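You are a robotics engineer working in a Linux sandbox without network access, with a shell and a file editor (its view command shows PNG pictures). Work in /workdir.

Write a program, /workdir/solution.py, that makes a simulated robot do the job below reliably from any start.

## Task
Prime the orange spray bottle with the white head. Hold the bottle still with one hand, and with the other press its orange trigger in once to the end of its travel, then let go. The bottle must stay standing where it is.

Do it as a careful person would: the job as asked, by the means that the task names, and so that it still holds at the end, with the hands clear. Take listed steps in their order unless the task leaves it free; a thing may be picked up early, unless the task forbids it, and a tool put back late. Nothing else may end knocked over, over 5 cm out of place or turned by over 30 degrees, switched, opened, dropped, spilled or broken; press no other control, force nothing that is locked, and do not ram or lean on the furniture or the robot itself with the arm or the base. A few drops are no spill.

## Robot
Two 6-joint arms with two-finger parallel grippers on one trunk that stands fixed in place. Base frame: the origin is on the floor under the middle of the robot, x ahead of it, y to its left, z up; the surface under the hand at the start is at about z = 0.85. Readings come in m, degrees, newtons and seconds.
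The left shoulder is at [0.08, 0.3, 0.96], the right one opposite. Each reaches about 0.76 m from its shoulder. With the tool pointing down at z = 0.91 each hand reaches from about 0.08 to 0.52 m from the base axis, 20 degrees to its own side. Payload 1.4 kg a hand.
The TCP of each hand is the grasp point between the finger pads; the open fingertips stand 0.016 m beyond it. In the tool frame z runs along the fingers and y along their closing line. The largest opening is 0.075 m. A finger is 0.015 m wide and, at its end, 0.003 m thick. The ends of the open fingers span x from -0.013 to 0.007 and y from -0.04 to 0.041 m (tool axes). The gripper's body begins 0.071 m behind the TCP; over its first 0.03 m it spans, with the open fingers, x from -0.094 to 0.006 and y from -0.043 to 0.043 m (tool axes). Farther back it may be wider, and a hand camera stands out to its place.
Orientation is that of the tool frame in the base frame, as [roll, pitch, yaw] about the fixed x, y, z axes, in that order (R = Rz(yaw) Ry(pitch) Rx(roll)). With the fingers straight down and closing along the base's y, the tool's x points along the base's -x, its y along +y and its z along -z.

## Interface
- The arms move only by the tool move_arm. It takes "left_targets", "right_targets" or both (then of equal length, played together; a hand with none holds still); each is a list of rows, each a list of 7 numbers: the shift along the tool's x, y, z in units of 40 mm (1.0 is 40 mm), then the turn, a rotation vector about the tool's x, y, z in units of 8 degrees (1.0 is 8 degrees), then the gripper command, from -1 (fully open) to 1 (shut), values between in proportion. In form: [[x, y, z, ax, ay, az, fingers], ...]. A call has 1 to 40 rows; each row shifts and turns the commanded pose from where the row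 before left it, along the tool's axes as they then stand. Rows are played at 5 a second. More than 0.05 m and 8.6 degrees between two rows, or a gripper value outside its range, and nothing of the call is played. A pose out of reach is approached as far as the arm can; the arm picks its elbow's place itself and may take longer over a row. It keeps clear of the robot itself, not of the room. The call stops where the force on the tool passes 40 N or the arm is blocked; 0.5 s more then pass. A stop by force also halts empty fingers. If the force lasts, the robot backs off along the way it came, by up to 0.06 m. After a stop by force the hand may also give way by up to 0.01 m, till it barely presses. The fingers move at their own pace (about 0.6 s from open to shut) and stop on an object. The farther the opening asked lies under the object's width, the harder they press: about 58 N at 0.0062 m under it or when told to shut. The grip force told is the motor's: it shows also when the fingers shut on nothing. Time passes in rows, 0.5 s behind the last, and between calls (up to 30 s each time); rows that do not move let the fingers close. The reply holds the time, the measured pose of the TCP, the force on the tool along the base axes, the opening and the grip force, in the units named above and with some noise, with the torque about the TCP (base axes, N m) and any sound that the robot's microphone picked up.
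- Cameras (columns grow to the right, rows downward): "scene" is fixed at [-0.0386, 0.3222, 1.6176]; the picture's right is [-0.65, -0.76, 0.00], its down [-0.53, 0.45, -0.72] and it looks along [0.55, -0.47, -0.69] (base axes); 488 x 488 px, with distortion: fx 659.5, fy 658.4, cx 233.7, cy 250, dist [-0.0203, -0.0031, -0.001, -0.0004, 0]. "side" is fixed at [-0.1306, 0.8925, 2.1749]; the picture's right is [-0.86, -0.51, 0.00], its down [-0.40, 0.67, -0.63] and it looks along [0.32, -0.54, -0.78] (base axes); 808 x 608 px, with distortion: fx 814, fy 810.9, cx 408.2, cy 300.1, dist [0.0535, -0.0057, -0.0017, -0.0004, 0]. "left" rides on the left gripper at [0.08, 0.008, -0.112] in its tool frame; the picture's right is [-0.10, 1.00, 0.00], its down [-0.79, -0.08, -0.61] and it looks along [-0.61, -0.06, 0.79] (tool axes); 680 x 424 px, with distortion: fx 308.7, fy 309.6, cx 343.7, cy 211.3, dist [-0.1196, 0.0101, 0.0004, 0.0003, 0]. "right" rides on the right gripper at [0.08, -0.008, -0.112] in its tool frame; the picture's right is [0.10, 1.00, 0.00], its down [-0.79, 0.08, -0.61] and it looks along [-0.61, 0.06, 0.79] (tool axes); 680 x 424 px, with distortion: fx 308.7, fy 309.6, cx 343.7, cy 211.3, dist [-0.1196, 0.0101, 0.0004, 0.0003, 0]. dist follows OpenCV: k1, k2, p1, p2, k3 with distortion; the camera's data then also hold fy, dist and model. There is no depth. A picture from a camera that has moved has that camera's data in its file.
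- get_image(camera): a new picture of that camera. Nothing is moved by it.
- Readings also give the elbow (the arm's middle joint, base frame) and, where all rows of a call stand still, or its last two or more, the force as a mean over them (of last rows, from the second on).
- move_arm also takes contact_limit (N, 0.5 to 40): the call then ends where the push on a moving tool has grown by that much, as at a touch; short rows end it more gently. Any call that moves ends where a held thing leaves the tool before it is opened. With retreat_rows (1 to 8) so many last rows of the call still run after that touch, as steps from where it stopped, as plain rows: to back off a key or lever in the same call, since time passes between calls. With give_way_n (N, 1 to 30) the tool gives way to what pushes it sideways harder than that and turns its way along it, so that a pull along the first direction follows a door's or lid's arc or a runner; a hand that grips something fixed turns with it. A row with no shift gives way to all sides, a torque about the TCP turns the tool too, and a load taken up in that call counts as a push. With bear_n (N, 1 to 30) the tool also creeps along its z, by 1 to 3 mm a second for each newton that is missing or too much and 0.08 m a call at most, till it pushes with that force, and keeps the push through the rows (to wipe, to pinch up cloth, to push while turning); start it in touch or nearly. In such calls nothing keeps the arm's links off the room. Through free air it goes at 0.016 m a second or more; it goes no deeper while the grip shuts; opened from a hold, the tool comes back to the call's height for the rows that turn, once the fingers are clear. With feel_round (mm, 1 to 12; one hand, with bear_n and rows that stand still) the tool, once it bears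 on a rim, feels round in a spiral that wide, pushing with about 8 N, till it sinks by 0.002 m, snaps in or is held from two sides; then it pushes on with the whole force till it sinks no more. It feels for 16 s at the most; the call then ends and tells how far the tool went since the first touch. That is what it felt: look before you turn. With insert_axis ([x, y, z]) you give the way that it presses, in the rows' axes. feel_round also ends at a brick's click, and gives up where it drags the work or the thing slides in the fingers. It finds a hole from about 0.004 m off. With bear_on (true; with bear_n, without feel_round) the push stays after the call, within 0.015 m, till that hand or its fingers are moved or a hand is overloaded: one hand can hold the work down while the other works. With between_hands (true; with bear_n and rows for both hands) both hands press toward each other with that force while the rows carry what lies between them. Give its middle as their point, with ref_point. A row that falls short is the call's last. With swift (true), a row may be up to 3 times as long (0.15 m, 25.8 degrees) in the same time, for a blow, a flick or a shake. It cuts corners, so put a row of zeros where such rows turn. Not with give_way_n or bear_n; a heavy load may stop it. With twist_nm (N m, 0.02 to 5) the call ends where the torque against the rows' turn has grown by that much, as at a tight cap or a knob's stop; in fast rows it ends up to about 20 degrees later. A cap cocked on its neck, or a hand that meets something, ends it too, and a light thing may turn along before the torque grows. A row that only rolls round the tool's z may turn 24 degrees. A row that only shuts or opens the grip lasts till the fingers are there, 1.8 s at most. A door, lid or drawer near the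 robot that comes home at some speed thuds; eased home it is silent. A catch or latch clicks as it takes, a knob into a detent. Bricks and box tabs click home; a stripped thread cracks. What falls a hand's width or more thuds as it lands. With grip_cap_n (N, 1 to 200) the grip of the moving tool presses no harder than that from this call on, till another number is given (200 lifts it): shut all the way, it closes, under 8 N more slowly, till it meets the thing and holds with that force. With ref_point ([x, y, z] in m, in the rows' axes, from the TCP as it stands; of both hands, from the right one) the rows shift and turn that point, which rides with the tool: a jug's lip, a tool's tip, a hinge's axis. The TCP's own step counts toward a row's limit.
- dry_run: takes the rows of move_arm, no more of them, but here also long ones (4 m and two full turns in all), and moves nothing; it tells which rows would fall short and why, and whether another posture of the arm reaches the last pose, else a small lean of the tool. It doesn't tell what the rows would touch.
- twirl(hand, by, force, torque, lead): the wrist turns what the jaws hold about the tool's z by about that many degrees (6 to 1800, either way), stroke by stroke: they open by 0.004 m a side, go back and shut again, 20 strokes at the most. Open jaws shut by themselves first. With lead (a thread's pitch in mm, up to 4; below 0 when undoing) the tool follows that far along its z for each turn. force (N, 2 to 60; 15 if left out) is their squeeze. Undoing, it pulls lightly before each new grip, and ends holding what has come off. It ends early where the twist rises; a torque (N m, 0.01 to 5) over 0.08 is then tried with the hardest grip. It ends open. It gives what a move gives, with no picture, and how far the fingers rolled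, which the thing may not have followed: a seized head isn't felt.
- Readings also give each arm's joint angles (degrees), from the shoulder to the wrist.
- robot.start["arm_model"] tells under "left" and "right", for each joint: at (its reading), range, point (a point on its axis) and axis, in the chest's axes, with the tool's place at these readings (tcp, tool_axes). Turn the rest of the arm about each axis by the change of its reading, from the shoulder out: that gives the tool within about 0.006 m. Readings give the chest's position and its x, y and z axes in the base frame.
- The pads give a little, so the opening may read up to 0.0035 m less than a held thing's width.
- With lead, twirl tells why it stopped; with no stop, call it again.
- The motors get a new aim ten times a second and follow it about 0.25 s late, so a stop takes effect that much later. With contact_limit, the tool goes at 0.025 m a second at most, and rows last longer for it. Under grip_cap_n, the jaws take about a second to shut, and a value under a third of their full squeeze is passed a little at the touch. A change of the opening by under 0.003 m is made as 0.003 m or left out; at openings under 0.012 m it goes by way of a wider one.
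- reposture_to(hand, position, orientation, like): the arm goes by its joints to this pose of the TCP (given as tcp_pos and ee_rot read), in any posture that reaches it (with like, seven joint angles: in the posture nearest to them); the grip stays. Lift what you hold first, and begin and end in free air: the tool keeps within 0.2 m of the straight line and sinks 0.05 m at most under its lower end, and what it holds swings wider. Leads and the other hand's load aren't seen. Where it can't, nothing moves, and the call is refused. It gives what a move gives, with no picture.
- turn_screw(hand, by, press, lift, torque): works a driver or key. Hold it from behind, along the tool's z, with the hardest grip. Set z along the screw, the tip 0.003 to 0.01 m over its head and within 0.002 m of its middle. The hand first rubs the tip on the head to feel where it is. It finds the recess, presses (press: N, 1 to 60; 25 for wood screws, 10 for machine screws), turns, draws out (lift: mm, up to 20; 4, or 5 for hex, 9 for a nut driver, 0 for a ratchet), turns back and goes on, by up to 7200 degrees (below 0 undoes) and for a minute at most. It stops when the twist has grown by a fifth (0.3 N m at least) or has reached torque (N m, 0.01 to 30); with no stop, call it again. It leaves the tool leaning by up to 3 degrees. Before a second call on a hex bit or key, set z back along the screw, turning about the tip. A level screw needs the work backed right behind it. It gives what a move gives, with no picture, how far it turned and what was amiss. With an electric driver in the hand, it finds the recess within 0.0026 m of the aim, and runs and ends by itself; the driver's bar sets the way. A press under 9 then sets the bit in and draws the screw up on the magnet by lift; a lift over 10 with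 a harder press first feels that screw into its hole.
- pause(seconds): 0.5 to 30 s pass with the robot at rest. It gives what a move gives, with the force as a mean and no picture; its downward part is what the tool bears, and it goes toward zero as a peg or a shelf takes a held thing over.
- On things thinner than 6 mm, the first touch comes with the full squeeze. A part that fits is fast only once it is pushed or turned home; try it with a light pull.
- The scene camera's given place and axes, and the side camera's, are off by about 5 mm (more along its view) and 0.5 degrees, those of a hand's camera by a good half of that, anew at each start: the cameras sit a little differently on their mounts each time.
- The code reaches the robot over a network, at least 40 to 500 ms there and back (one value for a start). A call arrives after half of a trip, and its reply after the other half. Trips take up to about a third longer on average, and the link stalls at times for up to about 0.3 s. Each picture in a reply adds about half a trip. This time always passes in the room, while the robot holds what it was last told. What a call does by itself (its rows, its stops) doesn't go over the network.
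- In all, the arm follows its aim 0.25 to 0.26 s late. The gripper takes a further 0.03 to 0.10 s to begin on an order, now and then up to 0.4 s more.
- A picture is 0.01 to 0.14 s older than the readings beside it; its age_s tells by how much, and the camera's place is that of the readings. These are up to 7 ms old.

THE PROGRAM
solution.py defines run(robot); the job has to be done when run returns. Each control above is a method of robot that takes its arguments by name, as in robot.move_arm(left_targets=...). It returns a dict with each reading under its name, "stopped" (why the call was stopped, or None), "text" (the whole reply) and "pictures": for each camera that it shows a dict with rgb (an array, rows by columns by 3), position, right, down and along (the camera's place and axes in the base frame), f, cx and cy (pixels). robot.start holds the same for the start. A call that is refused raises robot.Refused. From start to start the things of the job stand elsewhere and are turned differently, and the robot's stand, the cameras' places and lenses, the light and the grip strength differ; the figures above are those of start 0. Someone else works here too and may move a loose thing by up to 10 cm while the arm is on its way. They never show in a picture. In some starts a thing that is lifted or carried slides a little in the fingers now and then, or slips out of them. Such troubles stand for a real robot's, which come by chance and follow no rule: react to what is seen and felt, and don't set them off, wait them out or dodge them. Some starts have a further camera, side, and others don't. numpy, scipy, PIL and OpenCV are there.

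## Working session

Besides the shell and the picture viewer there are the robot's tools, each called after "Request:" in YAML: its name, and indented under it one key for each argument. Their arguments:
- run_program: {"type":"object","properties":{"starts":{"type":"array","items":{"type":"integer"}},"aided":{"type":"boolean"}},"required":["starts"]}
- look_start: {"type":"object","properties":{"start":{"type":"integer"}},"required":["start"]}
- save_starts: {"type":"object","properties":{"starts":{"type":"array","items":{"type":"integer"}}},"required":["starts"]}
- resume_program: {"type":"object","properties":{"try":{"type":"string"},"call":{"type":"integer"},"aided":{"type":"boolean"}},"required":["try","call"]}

Start 0 reads:
t: 0.0
left_tcp_pos: [0.3973, 0.2992, 0.8852]
left_ee_rot: [180.0, 0.1, 179.6]
left_contact_force: [-0.1, -0.1, -0.3]
left_torque: [0.02, -0.01, 0.02]
left_opening: 0.0751
left_finger_force: 0.0
left_joint angles: [0.1, 26.7, 0.0, 93.3, 59.9, 90.0, -0.3]
left_elbow: [0.1979, 0.2999, 1.1959]
right_tcp_pos: [0.3987, -0.3, 0.8844]
right_ee_rot: [-179.6, 0.4, -179.5]
right_contact_force: [-0.9, -1.1, -0.3]
right_torque: [0.0, -0.01, 0.01]
right_opening: 0.0751
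right_finger_force: 0.2
right_joint angles: [0.2, 26.8, 0.0, 93.2, 59.6, 90.4, -0.2]
right_elbow: [0.1989, -0.2989, 1.196]
chest position: [-0.0001, 0.0, 0.9599]
chest axes: [[1.0, 0.0, 0.0], [0.0, 1.0, 0.0], [0.0, 0.0, 1.0]]
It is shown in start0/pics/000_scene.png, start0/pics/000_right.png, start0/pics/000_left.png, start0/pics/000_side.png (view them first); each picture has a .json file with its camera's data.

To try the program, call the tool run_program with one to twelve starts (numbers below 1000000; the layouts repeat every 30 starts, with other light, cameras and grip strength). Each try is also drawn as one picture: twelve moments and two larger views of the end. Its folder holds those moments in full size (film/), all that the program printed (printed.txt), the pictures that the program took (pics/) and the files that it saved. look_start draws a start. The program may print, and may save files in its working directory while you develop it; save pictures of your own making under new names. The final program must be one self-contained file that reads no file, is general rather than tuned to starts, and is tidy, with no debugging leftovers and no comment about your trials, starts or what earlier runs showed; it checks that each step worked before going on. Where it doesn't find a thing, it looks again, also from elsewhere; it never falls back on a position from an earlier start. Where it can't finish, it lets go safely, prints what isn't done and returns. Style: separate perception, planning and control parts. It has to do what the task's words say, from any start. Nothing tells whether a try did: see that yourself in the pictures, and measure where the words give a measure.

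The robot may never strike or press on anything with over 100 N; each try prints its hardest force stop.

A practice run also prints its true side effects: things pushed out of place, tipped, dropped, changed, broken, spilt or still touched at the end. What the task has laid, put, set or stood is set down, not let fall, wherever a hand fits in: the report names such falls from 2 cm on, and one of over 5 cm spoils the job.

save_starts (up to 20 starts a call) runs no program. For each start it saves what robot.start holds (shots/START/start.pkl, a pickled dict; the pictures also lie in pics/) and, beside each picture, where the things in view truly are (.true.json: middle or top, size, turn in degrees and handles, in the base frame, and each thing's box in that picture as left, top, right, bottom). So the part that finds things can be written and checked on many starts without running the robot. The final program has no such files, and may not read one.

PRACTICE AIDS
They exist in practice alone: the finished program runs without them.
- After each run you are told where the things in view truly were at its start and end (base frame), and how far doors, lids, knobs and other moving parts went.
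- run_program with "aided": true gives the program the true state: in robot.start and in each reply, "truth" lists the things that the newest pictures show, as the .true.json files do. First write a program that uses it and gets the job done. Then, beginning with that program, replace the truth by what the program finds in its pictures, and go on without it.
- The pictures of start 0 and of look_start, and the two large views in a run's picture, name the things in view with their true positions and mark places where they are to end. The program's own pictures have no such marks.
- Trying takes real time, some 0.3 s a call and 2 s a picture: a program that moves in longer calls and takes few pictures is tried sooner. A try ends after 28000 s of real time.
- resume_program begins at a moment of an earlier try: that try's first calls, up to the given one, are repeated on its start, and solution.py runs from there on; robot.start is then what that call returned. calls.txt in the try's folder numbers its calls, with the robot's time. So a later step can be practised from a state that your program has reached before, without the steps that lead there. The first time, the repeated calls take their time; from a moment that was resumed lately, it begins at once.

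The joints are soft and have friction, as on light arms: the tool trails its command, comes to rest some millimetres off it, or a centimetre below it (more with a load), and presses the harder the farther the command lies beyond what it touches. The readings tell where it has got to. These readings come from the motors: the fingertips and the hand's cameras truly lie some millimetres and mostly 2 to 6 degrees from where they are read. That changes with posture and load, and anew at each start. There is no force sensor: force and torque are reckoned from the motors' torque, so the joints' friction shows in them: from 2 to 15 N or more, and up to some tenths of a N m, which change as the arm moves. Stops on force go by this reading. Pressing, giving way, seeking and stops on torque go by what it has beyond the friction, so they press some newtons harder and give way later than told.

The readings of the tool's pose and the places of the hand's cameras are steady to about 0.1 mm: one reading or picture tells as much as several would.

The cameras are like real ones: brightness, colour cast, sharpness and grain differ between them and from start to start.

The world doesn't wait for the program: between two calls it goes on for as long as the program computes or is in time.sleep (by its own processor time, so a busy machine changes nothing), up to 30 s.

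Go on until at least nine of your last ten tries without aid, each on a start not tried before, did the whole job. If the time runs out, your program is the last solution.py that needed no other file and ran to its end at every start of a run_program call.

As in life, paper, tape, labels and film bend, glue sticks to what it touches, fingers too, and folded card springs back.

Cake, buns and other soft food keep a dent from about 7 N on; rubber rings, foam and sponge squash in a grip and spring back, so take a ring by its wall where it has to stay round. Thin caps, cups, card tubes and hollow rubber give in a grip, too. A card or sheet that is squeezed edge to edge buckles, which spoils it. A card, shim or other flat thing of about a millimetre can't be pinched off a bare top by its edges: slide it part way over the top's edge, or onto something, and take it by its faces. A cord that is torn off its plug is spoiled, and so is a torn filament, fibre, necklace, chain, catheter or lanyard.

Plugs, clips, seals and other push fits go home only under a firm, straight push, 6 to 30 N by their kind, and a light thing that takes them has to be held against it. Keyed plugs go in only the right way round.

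```bash
cd /workdir; ls -laR . | head -60; cat start0/pics/*.json; nproc; free -g; python3 -c "import sys; print(sys.version)"; pip list 2>/dev/null
```

```text
.:
total 16
drwxr-xr-x  4 agent agent 4096 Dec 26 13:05 .
drwxr-xr-x 22 root  root  4096 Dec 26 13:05 ..
drwxr-xr-x  2 agent agent 4096 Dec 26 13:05 pics
drwxr-xr-x  3 agent agent 4096 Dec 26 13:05 start0

./pics:
total 8
drwxr-xr-x 2 agent agent 4096 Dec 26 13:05 .
drwxr-xr-x 4 agent agent 4096 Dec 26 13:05 ..

./start0:
total 12
drwxr-xr-x 3 agent agent 4096 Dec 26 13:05 .
drwxr-xr-x 4 agent agent 4096 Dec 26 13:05 ..
drwxr-xr-x 2 agent agent 4096 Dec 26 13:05 pics

./start0/pics:
total 2056
drwxr-xr-x 2 agent agent   4096 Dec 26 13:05 .
drwxr-xr-x 3 agent agent   4096 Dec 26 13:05 ..
-rw-r--r-- 1 agent agent    275 Jan  1  1970 000_left.json
-rw-r--r-- 1 agent agent 443823 Jan  1  1970 000_left.png
-rw-r--r-- 1 agent agent    277 Jan  1  1970 000_right.json
-rw-r--r-- 1 agent agent 386324 Jan  1  1970 000_right.png
-rw-r--r-- 1 agent agent    280 Jan  1  1970 000_scene.json
-rw-r--r-- 1 agent agent 387381 Jan  1  1970 000_scene.png
-rw-r--r-- 1 agent agent    279 Jan  1  1970 000_side.json
-rw-r--r-- 1 agent agent 853628 Jan  1  1970 000_side.png
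{"position": [0.3168, 0.3083, 0.997], "right": [0.1059, 0.9944, 0.0024], "down": [0.7849, -0.085, 0.6137], "along": [0.6105, -0.0631, -0.7895], "f": 308.7, "cx": 343.7, "cy": 211.3, "fy": 309.6, "dist": [-0.1196, 0.0101, 0.0004, 0.0003, 0], "model": "radial", "age_s": 0.046}{"position": [0.3185, -0.3062, 0.9956], "right": [-0.1049, 0.9945, -0.0055], "down": [0.782, 0.0859, 0.6172], "along": [0.6143, 0.0604, -0.7867], "f": 308.7, "cx": 343.7, "cy": 211.3, "fy": 309.6, "dist": [-0.1196, 0.0101, 0.0004, 0.0003, 0], "model": "radial", "age_s": 0.046}{"position": [-0.0386, 0.3222, 1.6176], "right": [-0.6471, -0.7624, 0.0], "down": [-0.5295, 0.4495, -0.7194], "along": [0.5485, -0.4656, -0.6946], "f": 659.5, "cx": 233.7, "cy": 250.0, "fy": 658.4, "dist": [-0.0203, -0.0031, -0.001, -0.0004, 0], "model": "radial", "age_s": 0.066}{"position": [-0.1306, 0.8925, 2.1749], "right": [-0.8617, -0.5075, 0.0], "down": [-0.3953, 0.6712, -0.6271], "along": [0.3182, -0.5403, -0.779], "f": 814.0, "cx": 408.2, "cy": 300.1, "fy": 810.9, "dist": [0.0535, -0.0057, -0.0017, -0.0004, 0], "model": "radial", "age_s": 0.071}2
               total        used        free      shared  buff/cache   available
Mem:               3           0           3           0           0           3
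Swap:              0           0           0
3.13.15 (main, Aug  5 2026, 12:25:43) [GCC 15.3.0]
```

View /workdir/start0/pics/000_scene.png

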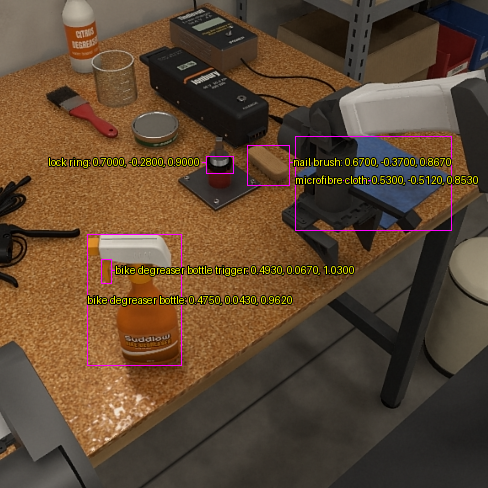

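View /workdir/start0/pics/000_right.png

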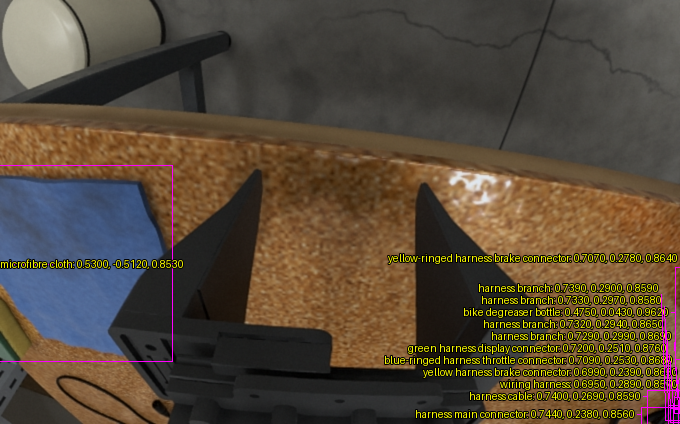

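View /workdir/start0/pics/000_left.png

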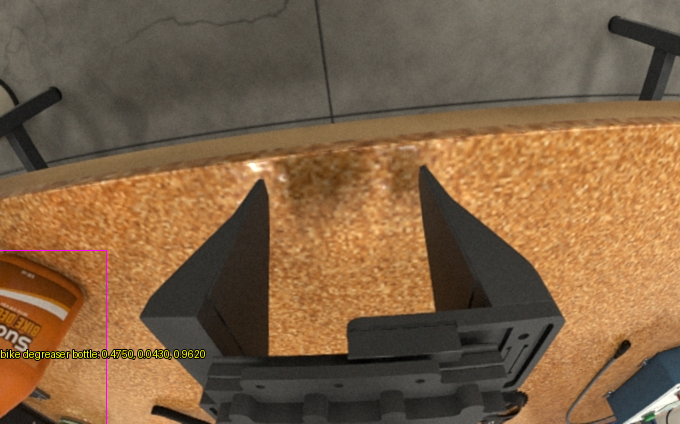

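View /workdir/start0/pics/000_side.png

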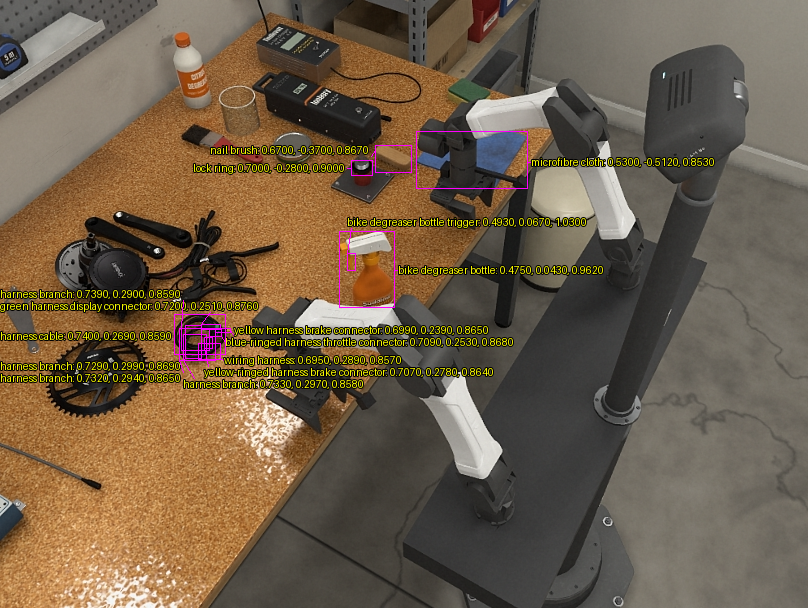

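Request:
save_starts:
  starts: [0,1,2,3,4,5,6,7,8,9,10,11,12,13,14,15,16,17,18,19]

```text
shots/0: start.pkl, pics/000_scene.true.json, pics/000_right.true.json, pics/000_left.true.json, pics/000_side.true.json
shots/1: start.pkl, pics/000_scene.true.json, pics/000_right.true.json, pics/000_left.true.json, pics/000_side.true.json
shots/2: start.pkl, pics/000_scene.true.json, pics/000_right.true.json, pics/000_left.true.json, pics/000_side.true.json
shots/3: start.pkl, pics/000_scene.true.json, pics/000_right.true.json, pics/000_left.true.json, pics/000_side.true.json
shots/4: start.pkl, pics/000_scene.true.json, pics/000_right.true.json, pics/000_left.true.json, pics/000_side.true.json
shots/5: start.pkl, pics/000_scene.true.json, pics/000_right.true.json, pics/000_left.true.json, pics/000_side.true.json
shots/6: start.pkl, pics/000_scene.true.json, pics/000_right.true.json, pics/000_left.true.json, pics/000_side.true.json
shots/7: start.pkl, pics/000_scene.true.json, pics/000_right.true.json, pics/000_left.true.json, pics/000_side.true.json
shots/8: start.pkl, pics/000_scene.true.json, pics/000_right.true.json, pics/000_left.true.json, pics/000_side.true.json
shots/9: start.pkl, pics/000_scene.true.json, pics/000_right.true.json, pics/000_left.true.json, pics/000_side.true.json
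shots/10: start.pkl, pics/000_scene.true.json, pics/000_right.true.json, pics/000_left.true.json, pics/000_side.true.json
shots/11: start.pkl, pics/000_scene.true.json, pics/000_right.true.json, pics/000_left.true.json, pics/000_side.true.json
shots/12: start.pkl, pics/000_scene.true.json, pics/000_right.true.json, pics/000_left.true.json, pics/000_side.true.json
shots/13: start.pkl, pics/000_scene.true.json, pics/000_right.true.json, pics/000_left.true.json, pics/000_side.true.json
shots/14: start.pkl, pics/000_scene.true.json, pics/000_right.true.json, pics/000_left.true.json, pics/000_side.true.json
shots/15: start.pkl, pics/000_scene.true.json, pics/000_right.true.json, pics/000_left.true.json, pics/000_side.true.json
shots/16: start.pkl, pics/000_scene.true.json, pics/000_right.true.json, pics/000_left.true.json, pics/000_side.true.json
shots/17: start.pkl, pics/000_scene.true.json, pics/000_right.true.json, pics/000_left.true.json, pics/000_side.true.json
shots/18: start.pkl, pics/000_scene.true.json, pics/000_right.true.json, pics/000_left.true.json, pics/000_side.true.json
shots/19: start.pkl, pics/000_scene.true.json, pics/000_right.true.json, pics/000_left.true.json, pics/000_side.true.json
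```

```bash
cd /workdir; ls shots/0 shots/0/pics; python3 - <<'E'
import pickle, json, numpy as np
s=pickle.load(open('shots/0/start.pkl','rb'))
for k,v in s.items():
    if k=='pictures':
        for c,p in v.items(): print(c,{a:(b.shape if hasattr(b,'shape') else b) for a,b in p.items()})
    else: print(k,':',v)
print(json.dumps(json.load(open('shots/0/pics/000_scene.true.json')),indent=0)[:3000])
E
```

```text
shots/0:
pics
start.pkl

shots/0/pics:
000_left.json
000_left.png
000_left.true.json
000_right.json
000_right.png
000_right.true.json
000_scene.json
000_scene.png
000_scene.true.json
000_side.json
000_side.png
000_side.true.json
stopped : None
text : t: 0.0
left_tcp_pos: [0.3973, 0.2992, 0.8852]
left_ee_rot: [180.0, 0.1, 179.6]
left_contact_force: [-0.1, -0.1, -0.3]
left_torque: [0.02, -0.01, 0.02]
left_opening: 0.0751
left_finger_force: 0.0
left_joint angles: [0.1, 26.7, 0.0, 93.3, 59.9, 90.0, -0.3]
left_elbow: [0.1979, 0.2999, 1.1959]
right_tcp_pos: [0.3987, -0.3, 0.8844]
right_ee_rot: [-179.6, 0.4, -179.5]
right_contact_force: [-0.9, -1.1, -0.3]
right_torque: [0.0, -0.01, 0.01]
right_opening: 0.0751
right_finger_force: 0.2
right_joint angles: [0.2, 26.8, 0.0, 93.2, 59.6, 90.4, -0.2]
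right_elbow: [0.1989, -0.2989, 1.196]
chest position: [-0.0001, 0.0, 0.9599]
chest axes: [[1.0, 0.0, 0.0], [0.0, 1.0, 0.0], [0.0, 0.0, 1.0]]
t : 0.0
left_tcp_pos : [0.3973, 0.2992, 0.8852]
left_ee_rot : [180.0, 0.1, 179.6]
left_contact_force : [-0.1, -0.1, -0.3]
left_torque : [0.02, -0.01, 0.02]
left_opening : 0.0751
left_finger_force : 0.0
left_joint angles : [0.1, 26.7, 0.0, 93.3, 59.9, 90.0, -0.3]
left_elbow : [0.1979, 0.2999, 1.1959]
right_tcp_pos : [0.3987, -0.3, 0.8844]
right_ee_rot : [-179.6, 0.4, -179.5]
right_contact_force : [-0.9, -1.1, -0.3]
right_torque : [0.0, -0.01, 0.01]
right_opening : 0.0751
right_finger_force : 0.2
right_joint angles : [0.2, 26.8, 0.0, 93.2, 59.6, 90.4, -0.2]
right_elbow : [0.1989, -0.2989, 1.196]
chest position : [-0.0001, 0.0, 0.9599]
chest axes : [[1.0, 0.0, 0.0], [0.0, 1.0, 0.0], [0.0, 0.0, 1.0]]
scene {'position': (3,), 'right': (3,), 'down': (3,), 'along': (3,), 'f': 659.5, 'cx': 233.7, 'cy': 250.0, 'fy': 658.4, 'dist': (5,), 'model': 'radial', 'age_s': 0.066, 'rgb': (488, 488, 3)}
right {'position': (3,), 'right': (3,), 'down': (3,), 'along': (3,), 'f': 308.7, 'cx': 343.7, 'cy': 211.3, 'fy': 309.6, 'dist': (5,), 'model': 'radial', 'age_s': 0.046, 'rgb': (424, 680, 3)}
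left {'position': (3,), 'right': (3,), 'down': (3,), 'along': (3,), 'f': 308.7, 'cx': 343.7, 'cy': 211.3, 'fy': 309.6, 'dist': (5,), 'model': 'radial', 'age_s': 0.046, 'rgb': (424, 680, 3)}
side {'position': (3,), 'right': (3,), 'down': (3,), 'along': (3,), 'f': 814.0, 'cx': 408.2, 'cy': 300.1, 'fy': 810.9, 'dist': (5,), 'model': 'radial', 'age_s': 0.071, 'rgb': (608, 808, 3)}
arm_model : {'left': {'at': [0.14, 26.66, 0.0, 93.28, 59.94, 89.98, -0.31], 'range': [[-148.0, 173.0], [-88.0, 118.0], [0.0, 0.0], [2.0, 175.0], [-88.0, 88.0], [2.0, 178.0], [-118.0, 118.0]], 'point': [[0.06, 0.3, -0.0409], [0.08, 0.2999, 0.0], [0.08, 0.2999, 0.0], [0.1985, 0.2996, 0.2359], [0.4407, 0.299, 0.1656], [0.4804, 0.299, 0.0917], [0.4409, 0.2991, 0.0563]], 'axis': [[0.0, 0.0, -1.0], [0.0024, 1.0, 0.0], [0.0, 0.0, 0.0], [0.0024, 1.0, 0.0], [0.0024, 1.0, 0.0], [1.0, -0.0024, 0.002], [-0.002, 0.0004, 1.0]], 'slides': [False, False, False, False, False, False, False], 'tcp': [0.3972, 0.2993, -0.0748], 'tool_axes': [[-1.0, 0.0078, -0.002], [0.0078, 1.0, -0.0004], [0.002, -0.0004, -1.0]]}, 'right': {'at': [0.24, 26.79, 0.0, 93.22, 59.61, 90.43, -0.23], 'range': [[-148.0, 173.0], [-88.0, 118.0], [0.0, 0.0], [2.0, 175.0], [-88.0, 88.0], [2.0, 178.0], [-118.0, 118.0]], 'point': [[0.06, -0.3, -0.0409], [0.08, -0.2999, 0.0], [0.08, -0.2999, 0.0], [0.199, -0.2994, 0.2357], [0.4411, -0.2984, 0.1651], [0.4811, -0.2983, 0.0913], [0.4419, -0.2987, 0.0558]], 'axis': [[0.0, 0.0, 1.0], [-0.0041, 1.0, 0.0], [0.0, 0.0, 0.0], [-0.0041, 1.0, 0.0], [-0.0041, 1.0, 0.0], [-1.0, -0.0041, -0.0065], [0.0066, -0.0075, -1.0]], 'slides': [False, False, False, False, False, False, False], 'tcp': [0.3987, -0.3, -0.0755], 'tool_axes': [[-0.9999, -0.0081, -0.0065], [-0.008, 0.9999, -0.0075], [0.0066, -0.0075, -1.0]]}}
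{
"time_s": 0.0,
"things": [
{
"name": "bike degreaser bottle",
"centre": [
0.475,
0.043,
0.962
],
"size": [
0.099,
0.052,
0.225
],
"yaw": -127.0,
"tilt": 0,
"foot_top_z": [
0.85,
1.075
],
"box": [
87,
234,
181,
365
]
},
{
"name": "bike degreaser bottle trigger",
"centre": [
0.493,
0.067,
1.03
],
"handles": [
[
0.498,
0.073,
1.025
]
],
"moves": "turns",
"axis": [
-0.8,
0.6,
0.0
],
"pivot": [
0.491,
0.064,
1.053
],
"now": -0.0,
"shut_open": [
0.0,
20.0
],
"box": [
101,
259,
111,
283
]
},
{
"name": "microfibre cloth",
"centre": [
0.53,
-0.512,
0.853
],
"corners": [
[
0.639,
-0.607,
0.855
],
[
0.626,
-0.402,
0.856
],
[
0.42,
-0.417,
0.854
],
[
0.435,
-0.619,
0.853
]
],
"top_z": 0.857,
"own_corners": [
[
0.42,
-0.417,
0.854
],
[
0.435,
-0.619,
0.853
],
[
0.639,
-0.607,
0.855
],
[
0.626,
-0.402,
0.856
]
],
"lies_open": 1.0,
"box": [
295,
136,
451,
230
]
},
{
"name": "nail brush",
"centre": [
0.67,
-0.37,
0.867
],
"size": [
0.095,
0.036,
0.034
],
"yaw": -5.0,
"tilt": 0,
"foot_top_z": [
0.85,
0.884
],
"box": [
247,
145,
289,
185
]
},
{
"name": "wiring harness",
"centre": [
0.695,
0.289,
0.857
],
"size": [
0.014,
0.013,
0.044
],
"yaw": 163.0,
"tilt": 90,
"foot_top_z": [
0.85,
0.863
]
},
{
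"name": "lock ring",
"centre": [
0.7,
-0.28,
0.9
],
"size": [
0.047,
0.047,
0.011
],
"yaw": -90.0,
"tilt": 0,
"foot_top_z": [
0.895,
0.906
],
"box": [
206,
156,
233,
173
]
},
{
"name": "yellow harness brake connector",
"centre": [
0.699,
0.239,
0.865
],
"size": [
0.009,
0.009,
0.028
],
"yaw": -60.0,
"tilt": 101,
"foot_top_z": [
0.858,
0.872
]
},
{
"name": "yellow-ringed harness brake connector",
"centre": [
0.707,
0.278,
0.864
],
"size": [
0.009,
0.008,
0.033
],
"yaw": -121.0,
"tilt": 73,
"foot_top_z": [
0.854,
0.873
]
},
{
"name": "blue-ringed harness throttle connector",
"centre": [
0.709,
0.253,
0.868
],
"size": [
0.009,
0.008,
0.024
],
"yaw": -80.0,
"tilt": 91,
"foot_top_z": [
0.863,
0.872
]
},
{
"name": "green harness display connector",
"centre": [
0.72,
0.251,
0.876
],
"size": [
0.01,
0.01,
0.034
],
"yaw": -59.0,
"tilt": 96,
"foot_top_z": [
0.869,
0.883
]
},
{
"name": "harness branch",
"centre": [
0.729,
0.299,
0.869
],
"corners": [
[
0.741,
0.271,
0.877
],
[
0.72,
0.322,
0.865
],
[
0.703,
0.309,
0.859
],
[
0.734,
0.26,
0.878
]
],
"top_z": 0.878
},
{
"name": "harness branch",
"centre": [
0.732,
0.294,
0.865
],
"corners": [
[
0.748,
0.274,
0.866
],
[
0.733,
0.328,
0.861
],
[
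0.7,
0.315,
0.859
],
[
0.711,
0.246,
0.868
]
],
"top_z": 0.87
},
{
"name": "harness branch",
"centre": [
0.733,
0.297,
0.858
],
"corners": [
[
0.753,
0.278,
0.854
],
[
0.722,
0.323,
0.861
],
[
0.7,
0.315,
0.855
],
[
0.728,
0.268,
0.857
]
],
"top_z": 0.863
},
{
"name": "harness branch",
"centre": [
0.739,
0.29,
0.859
],
"corners": [
[
0.758,
0.269,
0.857
],
[
0.731,
0.317,
0.858
],
[
0.704,
0.314,
0.855
],
[
0.72,
0.255,
0.868
]
],
"top_z": 0.868
},
{
"name": "harness cable",
"centre": [
0.74,
0.269,
0.859
],
"corners": [
[
0.783,
0.278,
0.864
],
[
0.734,
0.311,
0.855
],
[
0.688,
0.261,
0.855
]
```

Request:
save_starts:
  starts: [20,21,22,23,24,25,26,27,28,29,30,31,32,33,34,35,36,37,38,39]

```text
shots/20: start.pkl, pics/000_scene.true.json, pics/000_right.true.json, pics/000_left.true.json, pics/000_side.true.json
shots/21: start.pkl, pics/000_scene.true.json, pics/000_right.true.json, pics/000_left.true.json, pics/000_side.true.json
shots/22: start.pkl, pics/000_scene.true.json, pics/000_right.true.json, pics/000_left.true.json, pics/000_side.true.json
shots/23: start.pkl, pics/000_scene.true.json, pics/000_right.true.json, pics/000_left.true.json, pics/000_side.true.json
shots/24: start.pkl, pics/000_scene.true.json, pics/000_right.true.json, pics/000_left.true.json, pics/000_side.true.json
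shots/25: start.pkl, pics/000_scene.true.json, pics/000_right.true.json, pics/000_left.true.json, pics/000_side.true.json
shots/26: start.pkl, pics/000_scene.true.json, pics/000_right.true.json, pics/000_left.true.json, pics/000_side.true.json
shots/27: start.pkl, pics/000_scene.true.json, pics/000_right.true.json, pics/000_left.true.json, pics/000_side.true.json
shots/28: start.pkl, pics/000_scene.true.json, pics/000_right.true.json, pics/000_left.true.json, pics/000_side.true.json
shots/29: start.pkl, pics/000_scene.true.json, pics/000_right.true.json, pics/000_left.true.json, pics/000_side.true.json
shots/30: start.pkl, pics/000_scene.true.json, pics/000_right.true.json, pics/000_left.true.json, pics/000_side.true.json
shots/31: start.pkl, pics/000_scene.true.json, pics/000_right.true.json, pics/000_left.true.json, pics/000_side.true.json
shots/32: start.pkl, pics/000_scene.true.json, pics/000_right.true.json, pics/000_left.true.json, pics/000_side.true.json
shots/33: start.pkl, pics/000_scene.true.json, pics/000_right.true.json, pics/000_left.true.json, pics/000_side.true.json
shots/34: start.pkl, pics/000_scene.true.json, pics/000_right.true.json, pics/000_left.true.json, pics/000_side.true.json
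shots/35: start.pkl, pics/000_scene.true.json, pics/000_right.true.json, pics/000_left.true.json, pics/000_side.true.json
shots/36: start.pkl, pics/000_scene.true.json, pics/000_right.true.json, pics/000_left.true.json, pics/000_side.true.json
shots/37: start.pkl, pics/000_scene.true.json, pics/000_right.true.json, pics/000_left.true.json, pics/000_side.true.json
shots/38: start.pkl, pics/000_scene.true.json, pics/000_right.true.json, pics/000_left.true.json, pics/000_side.true.json
shots/39: start.pkl, pics/000_scene.true.json, pics/000_right.true.json, pics/000_left.true.json, pics/000_side.true.json
```

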